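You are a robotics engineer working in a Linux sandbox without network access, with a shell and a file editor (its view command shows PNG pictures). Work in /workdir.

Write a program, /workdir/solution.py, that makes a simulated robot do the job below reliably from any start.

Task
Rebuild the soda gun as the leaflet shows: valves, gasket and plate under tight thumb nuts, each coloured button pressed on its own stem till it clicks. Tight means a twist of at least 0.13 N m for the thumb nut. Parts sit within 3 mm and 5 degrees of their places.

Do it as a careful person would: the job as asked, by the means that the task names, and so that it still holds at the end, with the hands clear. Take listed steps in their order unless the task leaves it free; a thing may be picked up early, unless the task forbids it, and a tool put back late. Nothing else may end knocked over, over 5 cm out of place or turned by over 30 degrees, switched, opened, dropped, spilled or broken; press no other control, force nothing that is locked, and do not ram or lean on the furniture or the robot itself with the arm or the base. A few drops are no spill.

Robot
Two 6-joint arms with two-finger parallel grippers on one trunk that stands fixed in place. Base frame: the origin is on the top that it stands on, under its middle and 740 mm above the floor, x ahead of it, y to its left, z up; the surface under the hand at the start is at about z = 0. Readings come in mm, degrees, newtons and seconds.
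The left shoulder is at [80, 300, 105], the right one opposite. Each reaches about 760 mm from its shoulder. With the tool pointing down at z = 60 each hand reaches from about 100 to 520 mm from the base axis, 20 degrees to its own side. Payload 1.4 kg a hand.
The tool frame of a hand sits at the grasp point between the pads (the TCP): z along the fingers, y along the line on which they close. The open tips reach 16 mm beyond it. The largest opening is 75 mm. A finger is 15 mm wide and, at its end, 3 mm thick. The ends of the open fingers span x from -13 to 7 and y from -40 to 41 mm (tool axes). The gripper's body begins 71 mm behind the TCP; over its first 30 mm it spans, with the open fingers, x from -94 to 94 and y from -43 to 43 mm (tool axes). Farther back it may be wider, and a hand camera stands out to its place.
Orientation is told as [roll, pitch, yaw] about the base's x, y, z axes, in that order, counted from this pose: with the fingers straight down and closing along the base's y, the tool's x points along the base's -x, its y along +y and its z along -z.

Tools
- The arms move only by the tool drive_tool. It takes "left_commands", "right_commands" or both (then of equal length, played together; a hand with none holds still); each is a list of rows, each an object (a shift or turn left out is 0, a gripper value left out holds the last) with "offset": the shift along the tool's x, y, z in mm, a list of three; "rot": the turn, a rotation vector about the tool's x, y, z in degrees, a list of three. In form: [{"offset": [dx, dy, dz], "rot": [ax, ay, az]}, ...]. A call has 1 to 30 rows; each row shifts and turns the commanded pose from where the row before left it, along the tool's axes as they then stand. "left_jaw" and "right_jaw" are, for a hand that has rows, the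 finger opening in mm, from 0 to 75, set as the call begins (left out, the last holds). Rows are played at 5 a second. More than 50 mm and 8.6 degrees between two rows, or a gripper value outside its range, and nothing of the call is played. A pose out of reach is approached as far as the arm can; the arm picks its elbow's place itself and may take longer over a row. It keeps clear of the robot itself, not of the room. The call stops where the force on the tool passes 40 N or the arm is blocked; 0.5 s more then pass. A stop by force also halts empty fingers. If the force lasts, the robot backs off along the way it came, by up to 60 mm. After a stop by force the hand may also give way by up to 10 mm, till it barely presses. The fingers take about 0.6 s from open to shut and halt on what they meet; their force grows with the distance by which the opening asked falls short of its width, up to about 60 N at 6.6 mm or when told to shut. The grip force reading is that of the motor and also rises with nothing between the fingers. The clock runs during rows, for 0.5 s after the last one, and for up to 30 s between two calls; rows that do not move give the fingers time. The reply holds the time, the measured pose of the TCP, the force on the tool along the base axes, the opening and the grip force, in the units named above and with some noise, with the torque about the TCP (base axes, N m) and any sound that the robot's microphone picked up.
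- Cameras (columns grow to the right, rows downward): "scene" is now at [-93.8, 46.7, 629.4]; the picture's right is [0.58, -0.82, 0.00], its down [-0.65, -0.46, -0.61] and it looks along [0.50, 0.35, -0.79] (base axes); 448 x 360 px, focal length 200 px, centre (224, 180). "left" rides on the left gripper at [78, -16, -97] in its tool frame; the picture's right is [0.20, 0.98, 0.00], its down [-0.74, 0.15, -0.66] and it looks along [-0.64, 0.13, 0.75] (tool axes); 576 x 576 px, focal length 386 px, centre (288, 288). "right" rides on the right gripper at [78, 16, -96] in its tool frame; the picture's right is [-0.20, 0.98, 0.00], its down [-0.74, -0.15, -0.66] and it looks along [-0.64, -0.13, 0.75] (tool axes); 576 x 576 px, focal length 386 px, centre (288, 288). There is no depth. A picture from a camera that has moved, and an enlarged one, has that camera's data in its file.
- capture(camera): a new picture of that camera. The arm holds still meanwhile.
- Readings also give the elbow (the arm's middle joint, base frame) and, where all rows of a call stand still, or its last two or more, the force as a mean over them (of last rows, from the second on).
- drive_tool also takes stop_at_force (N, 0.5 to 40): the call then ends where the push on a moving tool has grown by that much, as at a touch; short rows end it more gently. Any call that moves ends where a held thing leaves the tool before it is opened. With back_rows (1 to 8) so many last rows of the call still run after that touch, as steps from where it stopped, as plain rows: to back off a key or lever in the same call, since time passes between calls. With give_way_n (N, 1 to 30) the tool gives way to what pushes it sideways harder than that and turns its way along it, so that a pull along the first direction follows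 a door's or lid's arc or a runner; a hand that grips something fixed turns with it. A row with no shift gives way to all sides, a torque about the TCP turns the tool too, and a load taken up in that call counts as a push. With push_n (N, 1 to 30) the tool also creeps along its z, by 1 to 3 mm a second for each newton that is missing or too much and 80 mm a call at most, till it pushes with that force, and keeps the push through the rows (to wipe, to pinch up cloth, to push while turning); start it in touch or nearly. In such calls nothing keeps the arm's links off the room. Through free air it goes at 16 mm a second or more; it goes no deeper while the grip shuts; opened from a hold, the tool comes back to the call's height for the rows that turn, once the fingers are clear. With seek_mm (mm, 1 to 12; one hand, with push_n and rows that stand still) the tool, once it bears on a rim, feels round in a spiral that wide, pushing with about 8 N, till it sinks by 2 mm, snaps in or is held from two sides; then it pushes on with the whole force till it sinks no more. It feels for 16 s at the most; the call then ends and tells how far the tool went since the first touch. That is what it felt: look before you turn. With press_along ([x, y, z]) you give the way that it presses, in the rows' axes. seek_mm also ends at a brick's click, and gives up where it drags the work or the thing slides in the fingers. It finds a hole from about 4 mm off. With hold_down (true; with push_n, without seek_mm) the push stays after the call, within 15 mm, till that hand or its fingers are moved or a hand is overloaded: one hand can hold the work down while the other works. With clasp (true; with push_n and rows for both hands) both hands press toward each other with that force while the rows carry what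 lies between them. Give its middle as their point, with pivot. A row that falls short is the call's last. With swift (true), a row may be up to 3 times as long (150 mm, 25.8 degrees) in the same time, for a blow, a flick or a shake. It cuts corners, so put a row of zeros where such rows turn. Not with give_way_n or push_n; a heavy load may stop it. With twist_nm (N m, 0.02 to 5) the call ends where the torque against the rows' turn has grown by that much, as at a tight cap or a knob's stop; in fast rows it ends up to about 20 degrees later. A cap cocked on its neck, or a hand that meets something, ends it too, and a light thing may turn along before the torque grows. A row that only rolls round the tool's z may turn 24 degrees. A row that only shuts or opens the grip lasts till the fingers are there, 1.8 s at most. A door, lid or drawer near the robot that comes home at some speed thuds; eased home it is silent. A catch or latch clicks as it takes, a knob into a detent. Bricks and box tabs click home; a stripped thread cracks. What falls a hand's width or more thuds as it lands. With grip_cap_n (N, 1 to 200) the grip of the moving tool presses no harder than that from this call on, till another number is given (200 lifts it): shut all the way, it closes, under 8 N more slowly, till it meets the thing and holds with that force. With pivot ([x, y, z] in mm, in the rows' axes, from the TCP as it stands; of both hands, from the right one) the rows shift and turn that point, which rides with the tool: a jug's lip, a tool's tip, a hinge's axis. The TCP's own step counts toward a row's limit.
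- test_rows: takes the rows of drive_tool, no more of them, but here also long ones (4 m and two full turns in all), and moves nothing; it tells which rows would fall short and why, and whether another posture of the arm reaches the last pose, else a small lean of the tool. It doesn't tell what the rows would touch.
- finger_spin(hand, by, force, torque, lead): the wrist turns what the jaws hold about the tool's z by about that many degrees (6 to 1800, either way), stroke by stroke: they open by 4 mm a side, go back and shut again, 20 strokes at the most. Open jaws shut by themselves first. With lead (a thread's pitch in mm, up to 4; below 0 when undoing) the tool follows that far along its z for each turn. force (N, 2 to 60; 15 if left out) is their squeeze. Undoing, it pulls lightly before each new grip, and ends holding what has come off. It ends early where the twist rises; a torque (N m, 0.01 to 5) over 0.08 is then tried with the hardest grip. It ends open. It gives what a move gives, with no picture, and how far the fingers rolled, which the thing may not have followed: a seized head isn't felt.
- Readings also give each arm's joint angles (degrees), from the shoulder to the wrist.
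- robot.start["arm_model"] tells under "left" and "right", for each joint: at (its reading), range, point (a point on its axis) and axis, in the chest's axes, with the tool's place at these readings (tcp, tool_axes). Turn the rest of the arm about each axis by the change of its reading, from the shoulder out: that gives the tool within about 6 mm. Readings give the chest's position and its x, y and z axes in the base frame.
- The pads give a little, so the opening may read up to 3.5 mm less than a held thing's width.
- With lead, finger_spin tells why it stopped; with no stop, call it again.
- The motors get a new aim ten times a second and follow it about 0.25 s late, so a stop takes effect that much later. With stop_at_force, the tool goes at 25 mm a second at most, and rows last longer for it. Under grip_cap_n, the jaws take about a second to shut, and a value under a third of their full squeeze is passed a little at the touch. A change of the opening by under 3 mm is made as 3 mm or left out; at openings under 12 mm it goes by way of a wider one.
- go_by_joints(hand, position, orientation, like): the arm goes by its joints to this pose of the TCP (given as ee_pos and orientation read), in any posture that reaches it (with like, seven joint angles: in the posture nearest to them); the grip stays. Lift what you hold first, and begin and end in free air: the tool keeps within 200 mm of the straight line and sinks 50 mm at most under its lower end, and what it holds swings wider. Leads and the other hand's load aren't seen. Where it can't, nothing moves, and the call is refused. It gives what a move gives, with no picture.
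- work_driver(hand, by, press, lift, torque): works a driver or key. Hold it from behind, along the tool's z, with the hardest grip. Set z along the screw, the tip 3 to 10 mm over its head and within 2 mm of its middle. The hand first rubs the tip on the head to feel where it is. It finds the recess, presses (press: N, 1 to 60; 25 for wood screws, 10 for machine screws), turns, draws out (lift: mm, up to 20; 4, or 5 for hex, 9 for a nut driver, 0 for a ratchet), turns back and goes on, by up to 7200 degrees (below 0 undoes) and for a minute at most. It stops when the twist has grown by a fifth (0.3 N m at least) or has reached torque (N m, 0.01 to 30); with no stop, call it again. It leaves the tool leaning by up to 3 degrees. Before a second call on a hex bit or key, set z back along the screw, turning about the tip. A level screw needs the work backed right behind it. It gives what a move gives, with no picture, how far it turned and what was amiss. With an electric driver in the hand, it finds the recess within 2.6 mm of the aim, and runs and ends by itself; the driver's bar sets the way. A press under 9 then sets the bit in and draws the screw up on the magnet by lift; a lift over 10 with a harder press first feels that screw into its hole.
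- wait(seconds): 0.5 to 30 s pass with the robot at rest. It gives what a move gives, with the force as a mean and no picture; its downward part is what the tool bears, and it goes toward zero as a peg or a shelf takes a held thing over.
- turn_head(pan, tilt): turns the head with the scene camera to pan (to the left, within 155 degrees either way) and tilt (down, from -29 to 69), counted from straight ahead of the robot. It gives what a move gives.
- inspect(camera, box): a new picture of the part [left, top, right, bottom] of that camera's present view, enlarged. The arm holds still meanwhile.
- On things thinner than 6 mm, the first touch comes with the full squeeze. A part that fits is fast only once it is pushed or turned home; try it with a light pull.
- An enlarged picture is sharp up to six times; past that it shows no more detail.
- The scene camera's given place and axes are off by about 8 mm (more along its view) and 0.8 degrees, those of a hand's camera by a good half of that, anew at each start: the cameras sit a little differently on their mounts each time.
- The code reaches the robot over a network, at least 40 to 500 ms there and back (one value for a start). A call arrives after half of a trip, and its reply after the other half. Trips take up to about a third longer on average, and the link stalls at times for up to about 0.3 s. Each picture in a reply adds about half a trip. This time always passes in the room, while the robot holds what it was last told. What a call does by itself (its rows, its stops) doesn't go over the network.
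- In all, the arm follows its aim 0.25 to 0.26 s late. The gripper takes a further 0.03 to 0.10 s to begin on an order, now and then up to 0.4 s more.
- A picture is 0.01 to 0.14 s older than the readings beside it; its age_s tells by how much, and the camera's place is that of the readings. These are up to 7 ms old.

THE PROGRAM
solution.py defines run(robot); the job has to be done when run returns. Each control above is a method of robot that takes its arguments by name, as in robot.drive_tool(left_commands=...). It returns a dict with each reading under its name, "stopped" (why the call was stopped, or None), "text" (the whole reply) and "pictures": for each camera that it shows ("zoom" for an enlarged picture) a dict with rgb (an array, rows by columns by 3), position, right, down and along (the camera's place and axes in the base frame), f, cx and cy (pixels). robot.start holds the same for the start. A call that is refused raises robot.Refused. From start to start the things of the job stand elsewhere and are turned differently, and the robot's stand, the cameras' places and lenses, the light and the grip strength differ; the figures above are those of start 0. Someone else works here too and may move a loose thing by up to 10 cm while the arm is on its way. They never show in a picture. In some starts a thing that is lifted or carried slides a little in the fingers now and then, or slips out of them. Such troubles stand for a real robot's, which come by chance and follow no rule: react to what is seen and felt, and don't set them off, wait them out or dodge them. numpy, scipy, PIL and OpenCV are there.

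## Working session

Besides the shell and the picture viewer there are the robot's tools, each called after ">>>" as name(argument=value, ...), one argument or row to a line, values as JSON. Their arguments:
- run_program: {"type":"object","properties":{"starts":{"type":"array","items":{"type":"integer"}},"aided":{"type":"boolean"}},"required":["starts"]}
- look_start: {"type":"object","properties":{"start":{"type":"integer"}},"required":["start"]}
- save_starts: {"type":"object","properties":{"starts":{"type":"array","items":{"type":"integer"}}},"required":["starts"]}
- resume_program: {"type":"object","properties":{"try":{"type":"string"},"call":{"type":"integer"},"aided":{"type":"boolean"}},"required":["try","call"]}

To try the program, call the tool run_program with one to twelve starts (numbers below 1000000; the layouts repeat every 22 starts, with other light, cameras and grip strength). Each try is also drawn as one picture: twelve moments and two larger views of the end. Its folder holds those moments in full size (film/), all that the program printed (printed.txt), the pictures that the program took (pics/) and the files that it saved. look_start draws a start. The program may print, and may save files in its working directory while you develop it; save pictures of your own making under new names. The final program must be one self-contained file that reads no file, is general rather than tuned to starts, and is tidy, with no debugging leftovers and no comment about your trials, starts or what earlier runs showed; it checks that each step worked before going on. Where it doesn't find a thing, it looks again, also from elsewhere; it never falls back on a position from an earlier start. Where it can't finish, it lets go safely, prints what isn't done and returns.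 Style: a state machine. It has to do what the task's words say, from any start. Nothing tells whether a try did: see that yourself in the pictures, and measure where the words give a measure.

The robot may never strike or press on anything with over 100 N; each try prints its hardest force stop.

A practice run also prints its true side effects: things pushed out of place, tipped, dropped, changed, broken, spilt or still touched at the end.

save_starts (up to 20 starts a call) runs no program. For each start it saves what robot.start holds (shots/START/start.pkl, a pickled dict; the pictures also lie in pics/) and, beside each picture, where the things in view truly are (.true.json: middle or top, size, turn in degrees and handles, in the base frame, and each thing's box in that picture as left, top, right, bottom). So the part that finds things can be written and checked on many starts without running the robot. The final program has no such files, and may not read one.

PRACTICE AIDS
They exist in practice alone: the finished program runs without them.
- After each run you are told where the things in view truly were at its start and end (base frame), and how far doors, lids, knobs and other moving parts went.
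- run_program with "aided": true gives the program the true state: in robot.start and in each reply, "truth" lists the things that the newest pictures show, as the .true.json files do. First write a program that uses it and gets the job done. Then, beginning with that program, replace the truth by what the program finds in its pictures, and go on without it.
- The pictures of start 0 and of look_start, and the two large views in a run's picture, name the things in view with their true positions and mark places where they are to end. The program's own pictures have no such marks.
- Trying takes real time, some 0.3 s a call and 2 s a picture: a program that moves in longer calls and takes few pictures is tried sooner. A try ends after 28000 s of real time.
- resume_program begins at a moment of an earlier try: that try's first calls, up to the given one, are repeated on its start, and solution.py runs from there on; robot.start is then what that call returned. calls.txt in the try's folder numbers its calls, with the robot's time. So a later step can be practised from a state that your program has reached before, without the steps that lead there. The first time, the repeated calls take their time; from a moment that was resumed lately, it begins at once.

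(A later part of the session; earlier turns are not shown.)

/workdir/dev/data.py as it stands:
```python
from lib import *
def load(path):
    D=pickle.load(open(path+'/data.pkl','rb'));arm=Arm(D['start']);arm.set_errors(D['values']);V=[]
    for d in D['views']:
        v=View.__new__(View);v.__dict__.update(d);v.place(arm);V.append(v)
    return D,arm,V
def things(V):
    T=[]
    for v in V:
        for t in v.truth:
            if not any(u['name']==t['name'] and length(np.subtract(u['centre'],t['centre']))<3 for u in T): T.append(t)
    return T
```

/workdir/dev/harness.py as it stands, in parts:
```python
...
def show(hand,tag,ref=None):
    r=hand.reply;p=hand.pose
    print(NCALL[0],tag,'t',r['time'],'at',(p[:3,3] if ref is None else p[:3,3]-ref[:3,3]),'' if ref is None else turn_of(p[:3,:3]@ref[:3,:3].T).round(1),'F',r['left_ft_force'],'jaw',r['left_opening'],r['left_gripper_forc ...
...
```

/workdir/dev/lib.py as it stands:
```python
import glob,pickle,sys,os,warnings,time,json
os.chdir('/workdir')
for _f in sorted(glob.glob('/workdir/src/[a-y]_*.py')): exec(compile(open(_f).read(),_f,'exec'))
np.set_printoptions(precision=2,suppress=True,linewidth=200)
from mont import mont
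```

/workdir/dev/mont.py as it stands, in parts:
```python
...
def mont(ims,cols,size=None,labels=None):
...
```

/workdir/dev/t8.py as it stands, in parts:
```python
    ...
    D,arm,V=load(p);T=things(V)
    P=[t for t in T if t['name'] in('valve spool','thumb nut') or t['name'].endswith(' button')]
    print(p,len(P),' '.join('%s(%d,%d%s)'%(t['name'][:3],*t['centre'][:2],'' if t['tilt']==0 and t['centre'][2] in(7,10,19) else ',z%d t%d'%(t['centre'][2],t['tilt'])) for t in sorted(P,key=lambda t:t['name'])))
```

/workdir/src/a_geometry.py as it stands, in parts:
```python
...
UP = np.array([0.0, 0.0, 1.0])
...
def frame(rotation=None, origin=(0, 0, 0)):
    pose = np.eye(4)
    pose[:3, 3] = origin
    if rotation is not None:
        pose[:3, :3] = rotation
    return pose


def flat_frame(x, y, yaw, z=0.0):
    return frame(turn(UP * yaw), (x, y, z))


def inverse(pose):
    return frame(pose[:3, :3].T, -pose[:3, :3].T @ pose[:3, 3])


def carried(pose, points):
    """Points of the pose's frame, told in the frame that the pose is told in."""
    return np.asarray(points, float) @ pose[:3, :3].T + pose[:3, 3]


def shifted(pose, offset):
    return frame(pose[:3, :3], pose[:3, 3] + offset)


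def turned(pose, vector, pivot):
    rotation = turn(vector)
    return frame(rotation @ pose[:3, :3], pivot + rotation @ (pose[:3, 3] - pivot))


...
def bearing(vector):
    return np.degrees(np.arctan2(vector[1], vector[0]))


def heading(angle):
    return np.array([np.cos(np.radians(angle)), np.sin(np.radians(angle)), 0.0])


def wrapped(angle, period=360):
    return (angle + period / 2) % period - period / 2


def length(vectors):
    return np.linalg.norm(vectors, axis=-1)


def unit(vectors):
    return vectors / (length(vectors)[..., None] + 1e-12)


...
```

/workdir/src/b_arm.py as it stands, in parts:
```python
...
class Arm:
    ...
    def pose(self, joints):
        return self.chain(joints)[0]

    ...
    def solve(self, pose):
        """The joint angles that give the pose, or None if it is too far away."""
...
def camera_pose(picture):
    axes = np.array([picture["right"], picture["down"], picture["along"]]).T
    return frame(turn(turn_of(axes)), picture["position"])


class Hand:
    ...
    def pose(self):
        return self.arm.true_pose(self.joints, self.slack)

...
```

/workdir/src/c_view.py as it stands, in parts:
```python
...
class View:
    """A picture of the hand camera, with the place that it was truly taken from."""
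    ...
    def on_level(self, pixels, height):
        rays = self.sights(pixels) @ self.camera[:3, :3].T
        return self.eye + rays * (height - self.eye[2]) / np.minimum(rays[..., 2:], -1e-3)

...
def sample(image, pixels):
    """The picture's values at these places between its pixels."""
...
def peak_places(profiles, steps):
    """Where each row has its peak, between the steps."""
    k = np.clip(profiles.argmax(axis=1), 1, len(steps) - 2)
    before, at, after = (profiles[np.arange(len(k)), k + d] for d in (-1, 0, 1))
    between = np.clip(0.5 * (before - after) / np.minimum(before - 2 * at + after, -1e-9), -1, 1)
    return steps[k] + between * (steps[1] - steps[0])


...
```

```bash
cd /workdir && cat > src/d_parts.py <<'EOF'
# ------------------------------------------------------------------------------- round parts

@dataclass(eq=False)
class Shape:
    """A round part: its outline as (radius, height) from the foot up, and the edges that show."""
    name: str
    outline: list
    circles: list
    sides: list

    @property
    def height(self):
        return self.outline[-1][1]

    @property
    def radius(self):
        return max(radius for radius, _ in self.outline)

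    def contains(self, points):
        radii, heights = np.transpose(self.outline)
        return length(points[..., :2]) < np.interp(points[..., 2], heights, radii, 0, 0) - 0.12

    def edges(self, pose, eye, spacing):
        """Points of the edges that are seen from the eye, and the edges' directions there."""
        eye = carried(inverse(pose), eye)
        points, directions = [], []
        for radius, height in self.circles:
            around = np.linspace(0, 2 * np.pi, int(2 * np.pi * radius / spacing) + 4, endpoint=False)
            cos, sin = np.cos(around), np.sin(around)
            points.append(np.c_[radius * cos, radius * sin, np.full(len(around), height)])
            directions.append(np.c_[-sin, cos, 0 * sin])
        for (radius, low, high), side in itertools.product(self.sides, (-1, 1)):
            grazing = np.degrees(np.arccos(radius / max(length(eye[:2]), radius)))
            heights = np.arange(low, high, spacing / max(length(unit(eye)[:2]), 0.1))
            points.append(radius * heading(bearing(eye) + side * grazing) + heights[:, None] * UP)
            directions.append(np.tile(UP, (len(heights), 1)))
        points, directions = np.concatenate(points), np.concatenate(directions)
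        steps = np.array([0.5, 1, 2, 3, 4.5, 6, 8, 11, 14, 18, 23])
        seen = ~self.contains(points[:, None] + unit(eye - points)[:, None] * steps[:, None]).any(1)
        return carried(pose, points[seen]), directions[seen] @ pose[:3, :3].T


SPOOL = Shape("valve", [(4.0, 0), (4.8, 0.8), (4.8, 19), (3.5, 19.01), (3.5, 35.8), (2.3, 37)],
              [(4.8, 0.8), (5, 4.4), (5, 5.6), (5, 13.4), (5, 14.6), (4.8, 19), (3.5, 19),
               (3.5, 35.8), (2.3, 37)], [(4.8, 1, 19), (3.5, 19, 35.8)])
BUTTON = Shape("button", [(7.5, 0), (7.5, 12.8), (6.3, 14)],
               [(7.5, 0), (7.5, 12.8), (6.3, 14)], [(7.5, 0, 12.8)])
NUT = Shape("thumb nut", [(8, 0), (8, 5), (10, 6), (10, 19), (9.5, 20)],
            [(8, 0), (10, 6), (9.5, 20), (2.9, 20)], [(10.2, 6, 19)])

# The finger's outline, from its tip up: z, the x of its sloping edge, and its thickness.
FINGER = [(14.5, -5, 3), (9, -10, 4), (-2, -19, 6), (-13, -30, 7.5), (-32, -46, 14),
          (-44, -64, 18), (-55, -94, 21), (-71, -94, 21)]
# Rack, wrist and camera, each from one corner to the other, in the tool's frame.
HAND_BLOCKS = [((-94, -45, -101), (13, 45, -71)), ((-82, -38, -240), (-6, 38, -101)),
               ((58, -42, -135), (112, 12, -108)), ((72, -40, -108), (96, 10, -83))]


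def hand_pieces(opening):
    """The corners of the hand's convex pieces, in the tool's frame."""
    pieces = [np.array(list(itertools.product(*zip(low, high))), float) for low, high in HAND_BLOCKS]
    for side, ends in itertools.product((-1, 1), zip(FINGER, FINGER[1:])):
        pieces.append(np.array([[(far, 7.5)[i], side * (opening / 2 + j * thickness), z]
                                for z, far, thickness in ends for i in (0, 1) for j in (0, 1)]))
    return pieces


def paint(view, pieces, margin):
    """The pixels that convex pieces cover, with a margin in mm."""
    mask = np.zeros(view.rgb.shape[:2], np.uint8)
    for corners in pieces:
        ends = np.array(list(itertools.combinations(corners, 2)))
        points = np.linspace(ends[:, 0], ends[:, 1], 12).reshape(-1, 3)
        points = points[(points - view.eye) @ view.camera[:3, 2] > 15]
        if len(points) > 2:
            hull = cv2.convexHull(np.clip(view.pixels(points), -2e4, 2e4).astype(np.int32))
            cv2.fillConvexPoly(mask, hull, 1)
            cv2.polylines(mask, [hull], True, 1, int(2 * margin * view.scale(points).min()) + 1)
    return mask > 0


class Edges:
    """Finds and fits round parts by the edges in a picture, wherever the hand doesn't cover it."""

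    def __init__(self, view, covered=None):
        self.view = view
        hand = [carried(view.tool, piece) for piece in hand_pieces(view.opening)[4:]]
        hand.append(carried(view.tool, hand_pieces(0)[0]))
        self.free = ~paint(view, hand, 0.7 if view.focal > 800 else 1.5)
        if covered is not None:
            self.free &= ~covered
        self.tones = cv2.GaussianBlur(np.sqrt(view.rgb.astype(np.float32) + 4), (0, 0),
                                      0.7 + view.focal / 3000)
        across, down = (cv2.Sobel(self.tones, -1, *order) / 8 for order in ((1, 0), (0, 1)))
        xx, yy, xy = (across ** 2).sum(2), (down ** 2).sum(2), (across * down).sum(2)
        self.grain = 2.5 * np.sqrt(np.median((xx + yy)[self.free])) + 0.01
        self.field = np.dstack([xx - yy, 2 * xy]) * (self.free / (xx + yy + self.grain ** 2))[..., None]

    def outline(self, shape, pose):
        """Points of a part's edges, their pixels and the edges' normals in the picture."""
        spacing = max(0.6, 1.3 / self.view.scale(pose[:3, 3]))
        points, directions = shape.edges(pose, self.view.eye, spacing)
        pixels = self.view.pixels(points)
        return points, pixels, unit(self.view.pixels(points + 0.01 * directions) - pixels)[:, ::-1] * [1, -1]

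    def search(self, shape, pose, reach):
        """Slides a part over its level by up to that many mm. Gives the best pose and its score."""
        view = self.view
        _, pixels, normals = self.outline(shape, pose)
        middle = carried(pose, UP * shape.height / 2)
        stride = max(1, int(view.scale(middle) / 4))
        steps = np.arange(-int(reach * view.scale(middle) / stride), 1)
        steps = np.r_[steps, -steps[-2::-1]] * stride
        shifts = np.stack(np.meshgrid(steps, steps), axis=-1).reshape(-1, 2)
        places = np.rint(pixels).astype(int) + shifts[:, None]
        inside = view.inside(places)
        columns, rows = np.moveaxis(places * inside[..., None], -1, 0)
        doubled = np.c_[normals[:, 0] ** 2 - normals[:, 1] ** 2, 2 * normals.prod(axis=1)]
        agreement = (self.field[rows, columns] * doubled).sum(2) * inside
        seen = (self.free[rows, columns] & inside).sum(1)
        scores = agreement.sum(1) / np.maximum(seen, 0.7 * len(pixels))
        shift = view.on_level(view.pixels(middle) + shifts[scores.argmax()], middle[2]) - middle
        return shifted(pose, shift), scores.max()

    def fit(self, shape, pose, spread, axes=None):
        """Refines a part's pose. The spread tells how far it may shift and turn along the axes."""
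        view, axes = self.view, np.eye(3) if axes is None else axes
        middle = carried(pose, UP * shape.height / 2)
        scale, change = view.scale(middle), np.zeros(6)

        def moved(by):
            return shifted(turned(pose, axes @ by[3:], middle), axes @ by[:3])

        for reach in (0.7, 0.5, 0.35, 0.25, 0.25):
            points, pixels, normals = self.outline(shape, moved(change))
            steps = np.linspace(-1, 1, 21) * max(reach * scale, 2)
            places = pixels[:, None] + normals[:, None] * steps[:, None]
            ahead, behind = (sample(self.tones, places + k * normals[:, None]) for k in (0.5, -0.5))
            slopes = length(ahead - behind)
            nearness = np.exp(-0.5 * (steps / steps[-1]) ** 2 * (reach > 0.3))
            offsets = peak_places(slopes * nearness, steps)
            strength = slopes.max(1) ** 2 / (slopes.max(1) ** 2 + (2 * self.grain) ** 2)
            usable = view.inside(pixels) & (sample(self.free, places).min(1) > 0.99)
            weights = usable * strength * (np.abs(offsets) < 0.9 * steps[-1])
            own = carried(inverse(moved(change)), points)
            slope = np.transpose([((view.pixels(carried(moved(change + 0.01 * step), own)) - pixels)
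                                   * normals).sum(1) / 0.01 for step in np.eye(6)])
            step, tolerance = np.zeros(6), max(0.07 * scale, 0.35)
            for width in (4, 2, 1):
                trust = weights / (1 + ((offsets - slope @ step) / tolerance / width) ** 2)
                trust /= (2 * tolerance) ** 2
                step = np.linalg.solve(slope.T @ (slope * trust[:, None]) + np.diag(1 / np.square(spread)),
                                       slope.T @ (trust * offsets) - change / np.square(spread))
            change += step
        return moved(change), self.search(shape, moved(change), 0)[1]


EOF
cat >> dev/data.py <<'EOF'
def overlay(v,items,size=None,crop=None):
    im=np.ascontiguousarray((255*(v.rgb[:,:,::-1]/255.)**.75).astype(np.uint8));E=Edges(v)
    k=1
    if crop is not None:
        c=v.pixels(crop[0]);h=crop[1]*v.scale(crop[0])/2;k=size/2/h;M=np.array([[k,0,size/2-k*c[0]],[0,k,size/2-k*c[1]]]);im=cv2.warpAffine(im,M,(size,size),flags=cv2.INTER_CUBIC);fr=cv2.warpAffine(E.free.astype(np.uint8),M,(size,size))
    else: M=np.eye(3)[:2];fr=E.free.astype(np.uint8)
    cv2.drawContours(im,cv2.findContours(fr,cv2.RETR_LIST,cv2.CHAIN_APPROX_NONE)[0],-1,(255,128,0),1)
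    for sh,p in items:
        for u in E.outline(sh,p)[1]@M[:,:2].T+M[:,2]: cv2.circle(im,(int(u[0]*16),int(u[1]*16)),16,(0,255,0),-1,cv2.LINE_AA,4)
    return im
def oldviews(path,arm):
    O=pickle.load(open(path+'/data.pkl','rb'));W=[]
    for _,cam,r,li in O['pics']:
        if cam[:4]!='left': continue
        c=list(r['pictures'].values())[0];q=arm.solve(camera_pose(c)@inverse(arm.given_mount));W.append(View(c,arm,q,0,O['log'][li][3]['left_opening']))
    return W
def gunframe(D): return flat_frame(*D['panels']['gun'][:2,3],wrapped(bearing(D['panels']['gun'][:3,0]),180))
EOF
cat > dev/t11.py <<'EOF'
from data import *
D,arm,V=load('runs/010_start0');G=gunframe(D);ims=[]
W=oldviews('runs/008_start0',arm)+oldviews('runs/005_start0',arm)
J=[(V[0],SPOOL,(196,496))]
for sh,xy in((SPOOL,(412,589)),(BUTTON,(471,570)),(NUT,(218,182)),(NUT,(233,289)),(BUTTON,(271,359))):
    p=carried(G,[xy[0]-360,xy[1]-280,8]);J+=[(v,sh,xy) for v in W if v.scale(p)>7 and v.inside(v.pixels(p),90)][-2:]
for v,sh,xy in J:
    p=frame(None,carried(G,[xy[0]-360,xy[1]-280,0]));E=Edges(v);t0=time.time();q,s=E.search(sh,p,6);t1=time.time();r,s2=E.fit(sh,q,[5,5,.01,.01,.01,.01]);print(sh.name,(q-p)[:3,3],(r-p)[:3,3],round(s,2),round(s2,2),round(t1-t0,2),round(time.time()-t1,2),E.grain)
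    ims.append(overlay(v,[(sh,r)],640,(carried(r,UP*sh.height/2),sh.height*1.0+10)))
cv2.imwrite('out/a.png',mont(ims[:6],3))
EOF
OMP_NUM_THREADS=1 python3 dev/t11.py
```

```text
Traceback (most recent call last):
  File "/workdir/dev/t11.py", line 3, in <module>
    W=oldviews('runs/008_start0',arm)+oldviews('runs/005_start0',arm)
                                      ~~~~~~~~^^^^^^^^^^^^^^^^^^^^^^^
  File "/workdir/dev/data.py", line 25, in oldviews
    for _,cam,r,li in O['pics']:
        ^^^^^^^^^^
ValueError: not enough values to unpack (expected 4, got 3)
```

View /workdir/out/a.png

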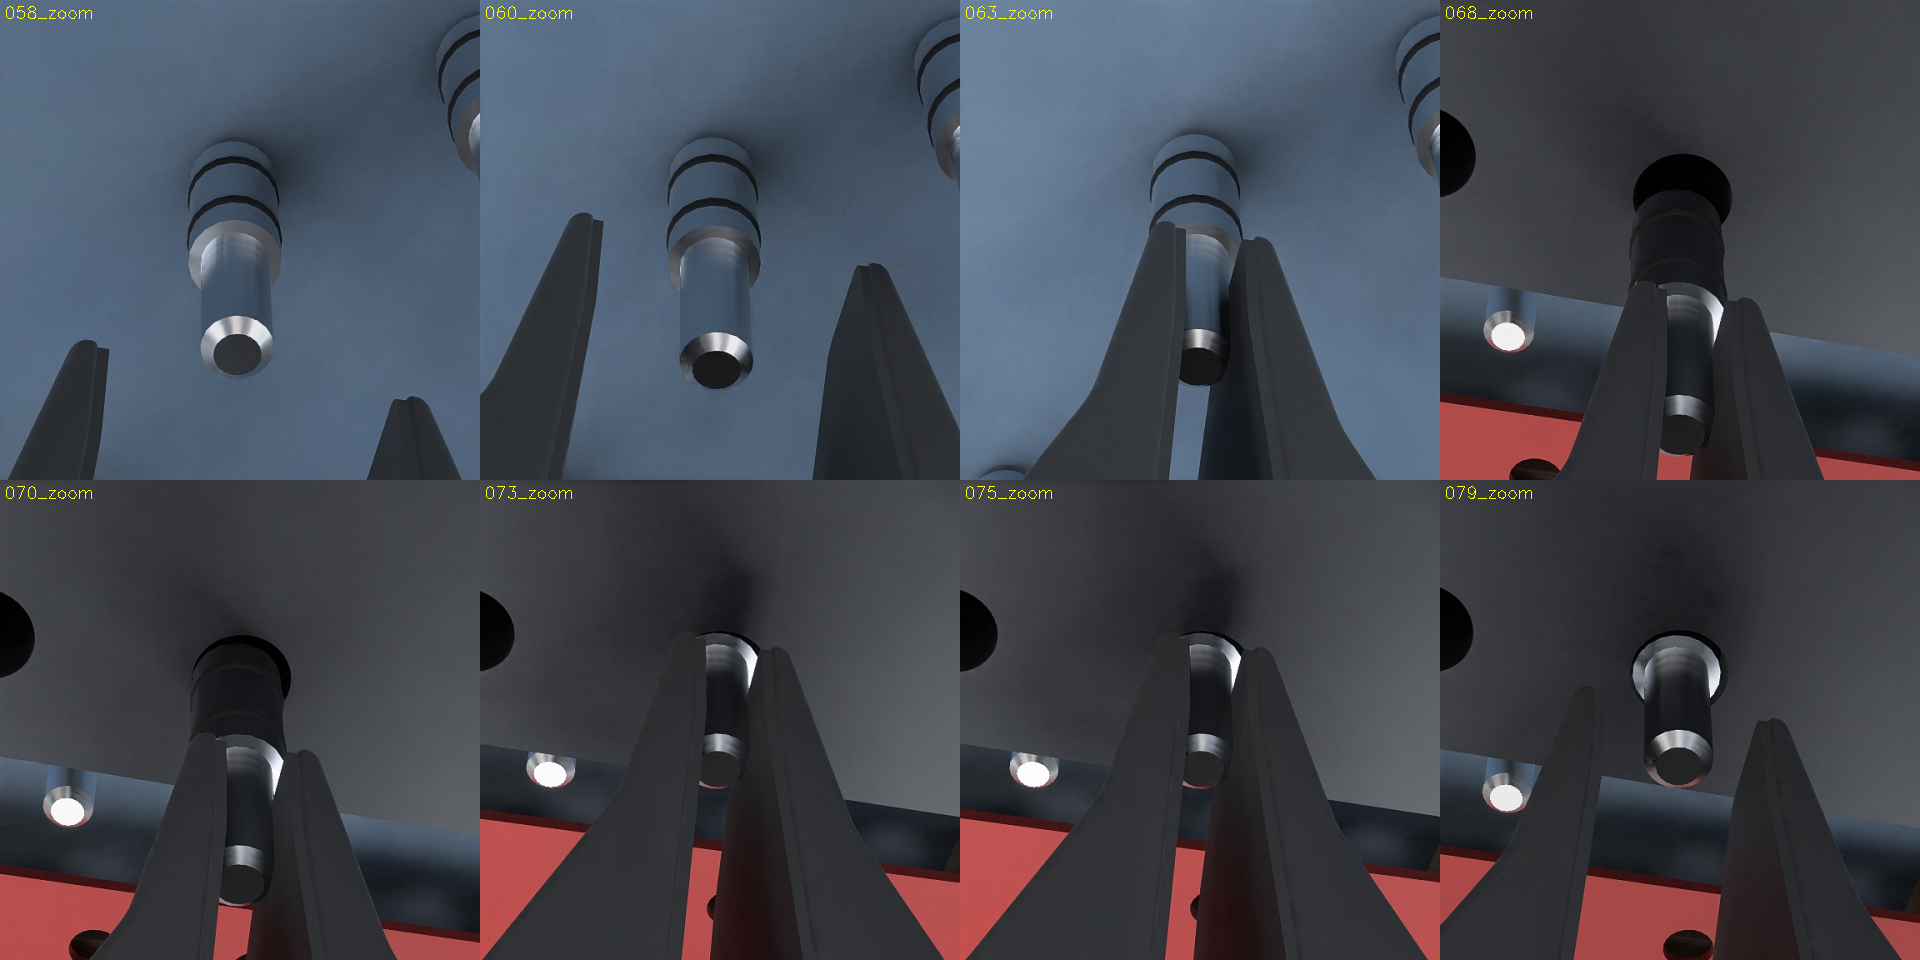

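```bash
cd /workdir && sed -i "s/for _,cam,r,li in O\['pics'\]:/for _,cam,r,*li in O['pics']:/; s/O\['log'\]\[li\]\[3\]\['left_opening'\]/(O['log'][li[0]][3]['left_opening'] if li else 75)/; s/c=list(r\['pictures'\].values())\[0\]/c=list(r['pictures'].values())[0] if 'pictures' in r else r/" dev/data.py && OMP_NUM_THREADS=1 python3 dev/t11.py
```

```text
valve [0.77 0.92 0.  ] [ 0.72  0.76 -0.  ] 0.81 0.8 0.2 0.01 0.064080134
valve [ 1.36 -0.56  0.  ] [ 1.23 -0.61 -0.  ] 0.75 0.74 0.1 0.01 0.056627095
valve [ 0.81 -0.9   0.  ] [ 0.93 -0.76 -0.  ] 0.67 0.64 0.11 0.01 0.06054058
button [ 0.07 -1.48  0.  ] [ 0.12 -1.36  0.  ] 0.94 0.96 0.08 0.01 0.06109427
numpy/_core/fromnumeric.py:3860: RuntimeWarning: Mean of empty slice.
  return _methods._mean(a, axis=axis, dtype=dtype,
numpy/_core/_methods.py:144: RuntimeWarning: invalid value encountered in divide
  ret = ret.dtype.type(ret / rcount)
Traceback (most recent call last):
  File "/workdir/dev/t11.py", line 8, in <module>
    p=frame(None,carried(G,[xy[0]-360,xy[1]-280,0]));E=Edges(v);t0=time.time();q,s=E.search(sh,p,6);t1=time.time();r,s2=E.fit(sh,q,[5,5,.01,.01,.01,.01]);print(sh.name,(q-p)[:3,3],(r-p)[:3,3],round(s,2),round(s2,2),round(t1-t0,2),round(time.time()-t1,2),E.grain)
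                                                                                                                        ~~~~~^^^^^^^^^^^^^^^^^^^^^^^^^^^^
  File "/workdir/src/d_parts.py", line 135, in fit
    points, pixels, normals = self.outline(shape, moved(change))
                              ~~~~~~~~~~~~^^^^^^^^^^^^^^^^^^^^^^
  File "/workdir/src/d_parts.py", line 102, in outline
    points, directions = shape.edges(pose, self.view.eye, spacing)
                         ~~~~~~~~~~~^^^^^^^^^^^^^^^^^^^^^^^^^^^^^^
  File "/workdir/src/d_parts.py", line 34, in edges
    heights = np.arange(low, high, spacing / max(length(unit(eye)[:2]), 0.1))
ValueError: arange: cannot compute length
```

```bash
cd /workdir && sed -i 's/np.median((xx + yy)\[self.free\])/np.median(xx + yy)/' src/d_parts.py && sed -i "s/v.inside(v.pixels(p),90)\]/v.inside(v.pixels(p),90) and Edges(v).free.mean()>.5]/" dev/t11.py && OMP_NUM_THREADS=1 python3 dev/t11.py
```

```text
valve [0.77 0.92 0.  ] [ 0.72  0.76 -0.  ] 0.81 0.79 0.21 0.01 0.065237865
valve [ 1.36 -0.56  0.  ] [ 1.23 -0.61 -0.  ] 0.75 0.74 0.1 0.02 0.056627095
valve [ 0.81 -0.9   0.  ] [ 0.93 -0.76 -0.  ] 0.67 0.64 0.11 0.01 0.06054058
button [ 0.07 -1.48  0.  ] [ 0.12 -1.36  0.  ] 0.94 0.96 0.09 0.01 0.06109427
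thumb nut [ 1.06 -0.07  0.  ] [ 0.8  -0.08 -0.  ] 0.7 0.69 0.16 0.01 0.07717126
thumb nut [ 0.89 -0.1   0.  ] [ 0.78 -0.08 -0.  ] 0.67 0.66 0.16 0.01 0.077124536
```

View /workdir/out/a.png

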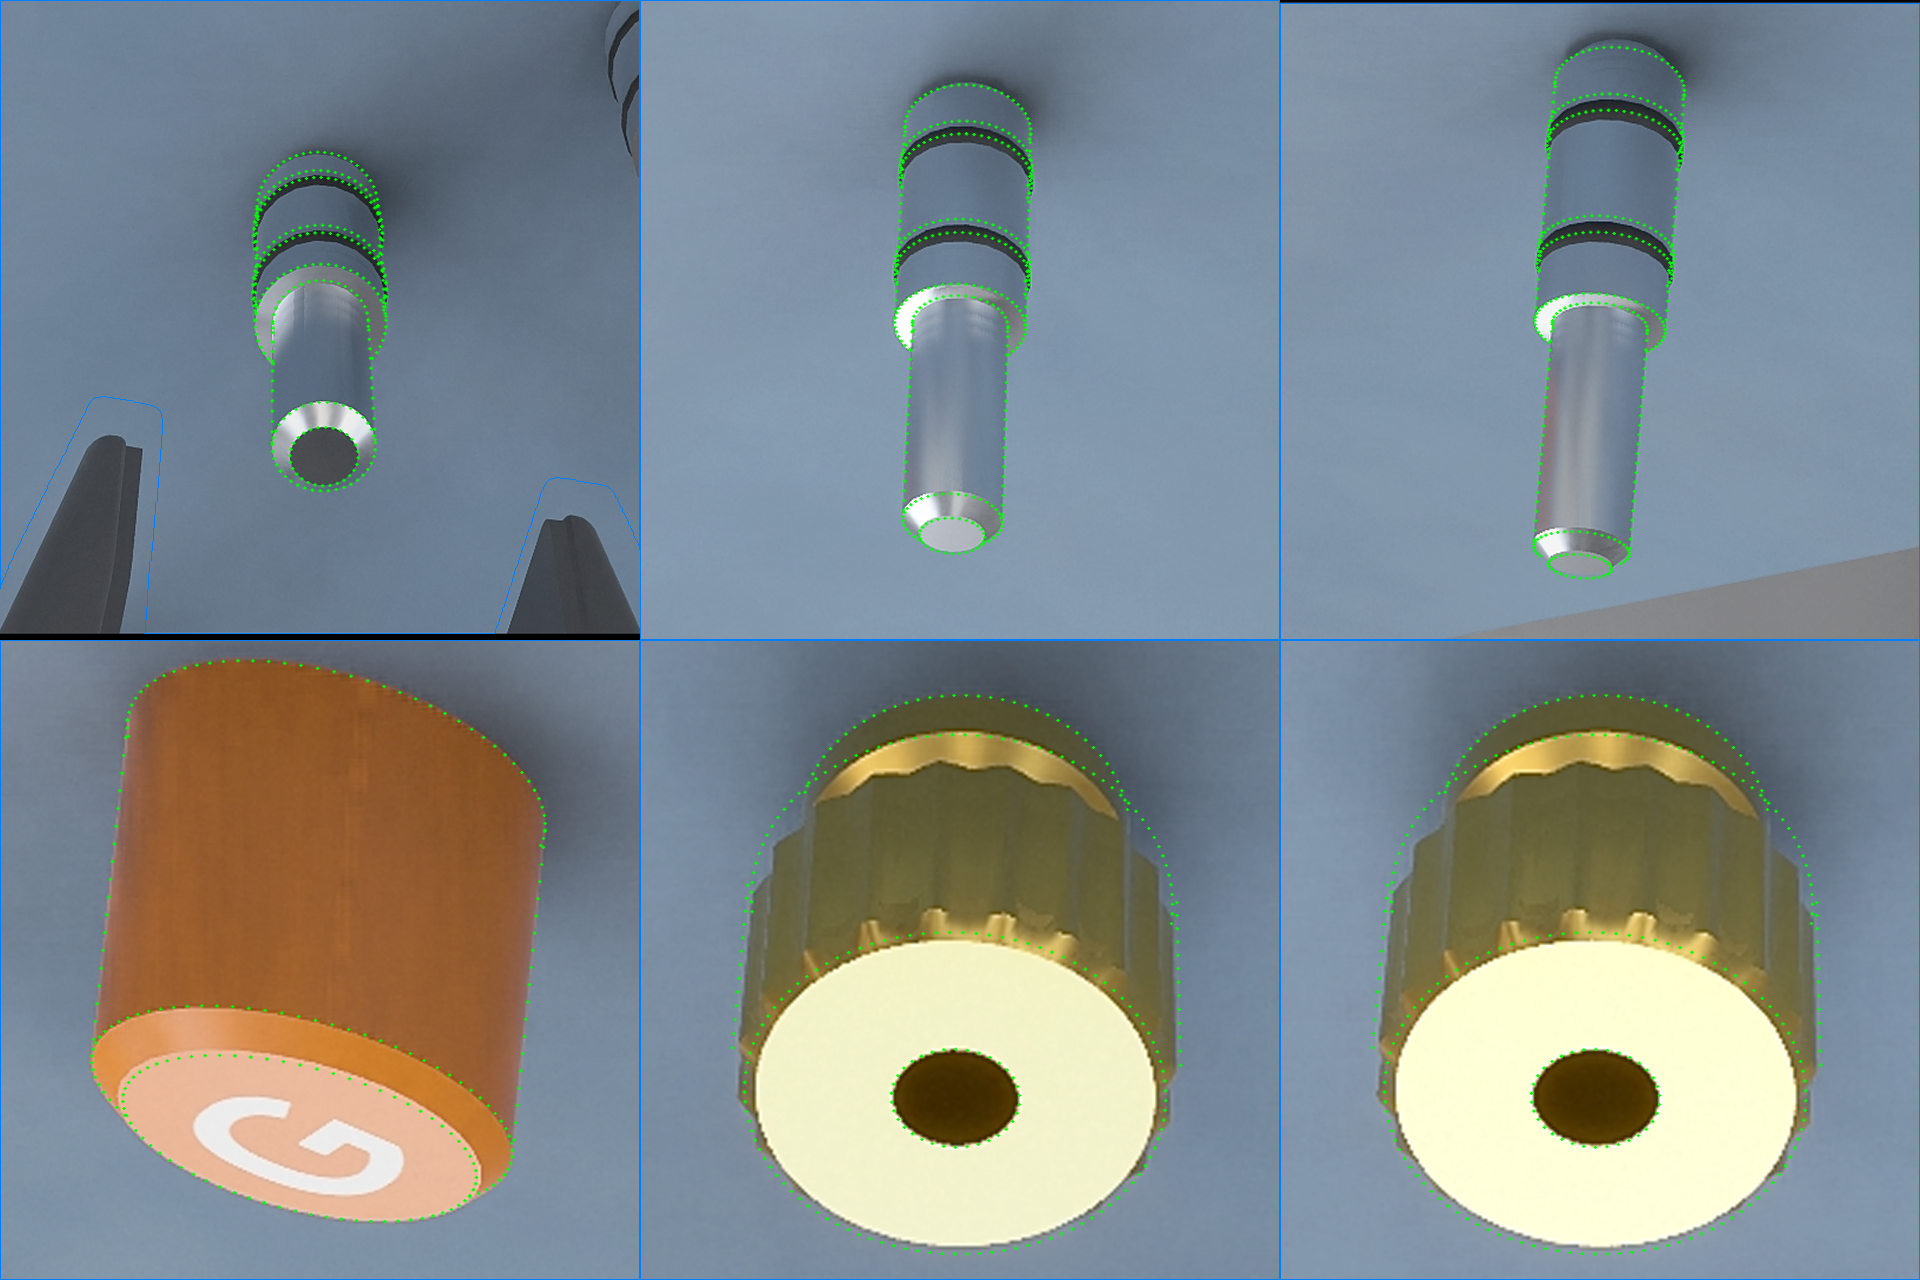

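```bash
cd /workdir && cat > dev/t12.py <<'EOF'
from data import *
D,arm,V=load('runs/010_start0');G=gunframe(D)
W=V[:2]+oldviews('runs/008_start0',arm)+oldviews('runs/005_start0',arm)
SPOOL.circles=[(4.8,1.5),(4.95,5),(4.95,6.5),(4.95,14),(4.95,15.5),(4.8,19),(3.5,19),(3.5,35.6),(2.3,37)]
BUTTON.circles=[(7.5,0),(7.5,13),(6.5,14)];NUT.circles=[(8,0),(8,3),(9,20),(2.8,20)]
for sh,xys in((SPOOL,[(412,589),(196,496)]),(BUTTON,[(471,570),(271,359),(295,259)]),(NUT,[(218,182),(233,289)])):
    J=[]
    for xy in xys:
        p=carried(G,[xy[0]-360,xy[1]-280,0])
        for v in W:
            if v.scale(p)>6 and v.inside(v.pixels(p+UP*10),50):
                E=Edges(v);q,s=E.search(sh,frame(None,p),4)
                if s>.55 and E.free.mean()>.5: J.append([E,q])
    for it in range(3):
        for j in J: j[1]=j[0].fit(sh,j[1],[5,5,1,.01,.01,.01])[0]
        out=[]
        for r,z in sh.circles:
            best=(0,)
            for dr in np.arange(-.2,.21,.05):
                for dz in ((0,) if z in(0,sh.height) else np.arange(-.4,.41,.1)):
                    t=Shape('',[(max(a-.3,0),b) for a,b in sh.outline],[(r+dr,z+dz)],[]);sc=0
                    for E,q in J:
                        _,px,n=E.outline(t,q)
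                        if len(px): sc+=np.sqrt(length(sample(E.tones,px+n*.5)-sample(E.tones,px-n*.5))).mean()
                    best=max(best,(sc,round(r+dr,2),round(z+dz,2)))
            out.append((float(best[1]),float(best[2])))
        sh.circles=out
    print(sh.name,len(J),out,[round(j[1][2,3],1) for j in J])
EOF
OMP_NUM_THREADS=1 python3 dev/t12.py
```

```text
valve 5 [(4.65, 0.7), (4.95, 4.9), (4.8, 6.3), (4.95, 13.9), (4.8, 15.3), (4.8, 19.1), (3.5, 19.3), (3.5, 35.6), (2.3, 37.0)] [np.float64(-0.2), np.float64(-0.1), np.float64(-0.3), np.float64(-0.4), np.float64(-0.3)]
button 2 [(7.5, 0.0), (7.55, 13.0), (6.5, 14.0)] [np.float64(-0.4), np.float64(-0.0)]
thumb nut 2 [(7.9, 0.0), (7.6, 2.4), (9.0, 20.0), (2.8, 20.0)] [np.float64(0.3), np.float64(0.4)]
```

```bash
cd /workdir && python3 - <<'EOF'
s=open('src/d_parts.py').read()
a=s.index('SPOOL = Shape'); b=s.index('# Rack, wrist')
s=s[:a]+'''SPOOL = Shape("valve", [(3.8, 0), (4.8, 1.2), (4.8, 19), (3.5, 19.01), (3.5, 35.6), (2.3, 37)],
              [(4.8, 1.1), (4.95, 4.9), (4.85, 6.35), (4.95, 13.9), (4.85, 15.35), (4.8, 19.05),
               (3.5, 19.2), (3.5, 35.6), (2.3, 37)], [(4.8, 1.2, 19), (3.5, 19, 35.6)])
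BUTTON = Shape("button", [(7.5, 0), (7.5, 13), (6.5, 14)],
               [(7.5, 0), (7.5, 13), (6.5, 14)], [(7.5, 0, 13)])
NUT = Shape("thumb nut", [(8, 0), (8, 3), (7, 5), (7, 7), (10, 8), (10, 19), (9, 20)],
            [(8, 0), (8, 3), (9, 20), (2.8, 20)], [(10.1, 8, 19)])

# The finger's outline, from its tip up: z, the x of its two edges, and its thickness.
FINGER = [(14.5, -5, 5.5, 3), (9, -10, 7, 4), (-2, -19, 7.5, 6), (-13, -30, 7.5, 7.5),
          (-32, -46, 8, 14), (-44, -64, 9, 18), (-55, -94, 10, 21), (-71, -94, 10, 21)]
'''+s[b:]
s=s.replace('''        pieces.append(np.array([[(far, 7.5)[i], side * (opening / 2 + j * thickness), z]
                                for z, far, thickness in ends for i in (0, 1) for j in (0, 1)]))''','''        pieces.append(np.array([[x, side * (opening / 2 + y), z] for z, far, near, thickness in ends
                                for x in (far, near) for y in (0, thickness)]))''')
open('src/d_parts.py','w').write(s)
EOF
python3 - <<'EOF'
import sys;sys.path.insert(0,'/workdir/dev')
from data import *
D,arm,V=load('runs/009_start0');T=things(V)
for n in('red button','valve spool','gun gasket','thumb nut'): print([t for t in T if t['name']==n][0])
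im=cv2.imread('out/leaf.png');print(im.shape)
EOF
```

```text
{'name': 'red button', 'centre': [332.0, 21.0, 7.0], 'size': [15.0, 15.0, 14.0], 'yaw': 100.0, 'tilt': 0, 'foot_top_z': [0.0, 14.0]}
{'name': 'valve spool', 'centre': [417.0, 306.0, 19.0], 'size': [10.0, 10.0, 37.0], 'yaw': 62.0, 'tilt': 0, 'foot_top_z': [0.0, 37.0]}
{'name': 'gun gasket', 'centre': [475.0, 329.0, 13.0], 'size': [178.0, 57.0, 2.0], 'yaw': -89.0, 'tilt': 0, 'foot_top_z': [12.0, 15.0]}
{'name': 'thumb nut', 'centre': [218.0, 182.0, 10.0], 'size': [21.0, 21.0, 20.0], 'yaw': 172.0, 'tilt': 0, 'foot_top_z': [0.0, 20.0]}
(1296, 1613, 3)
```

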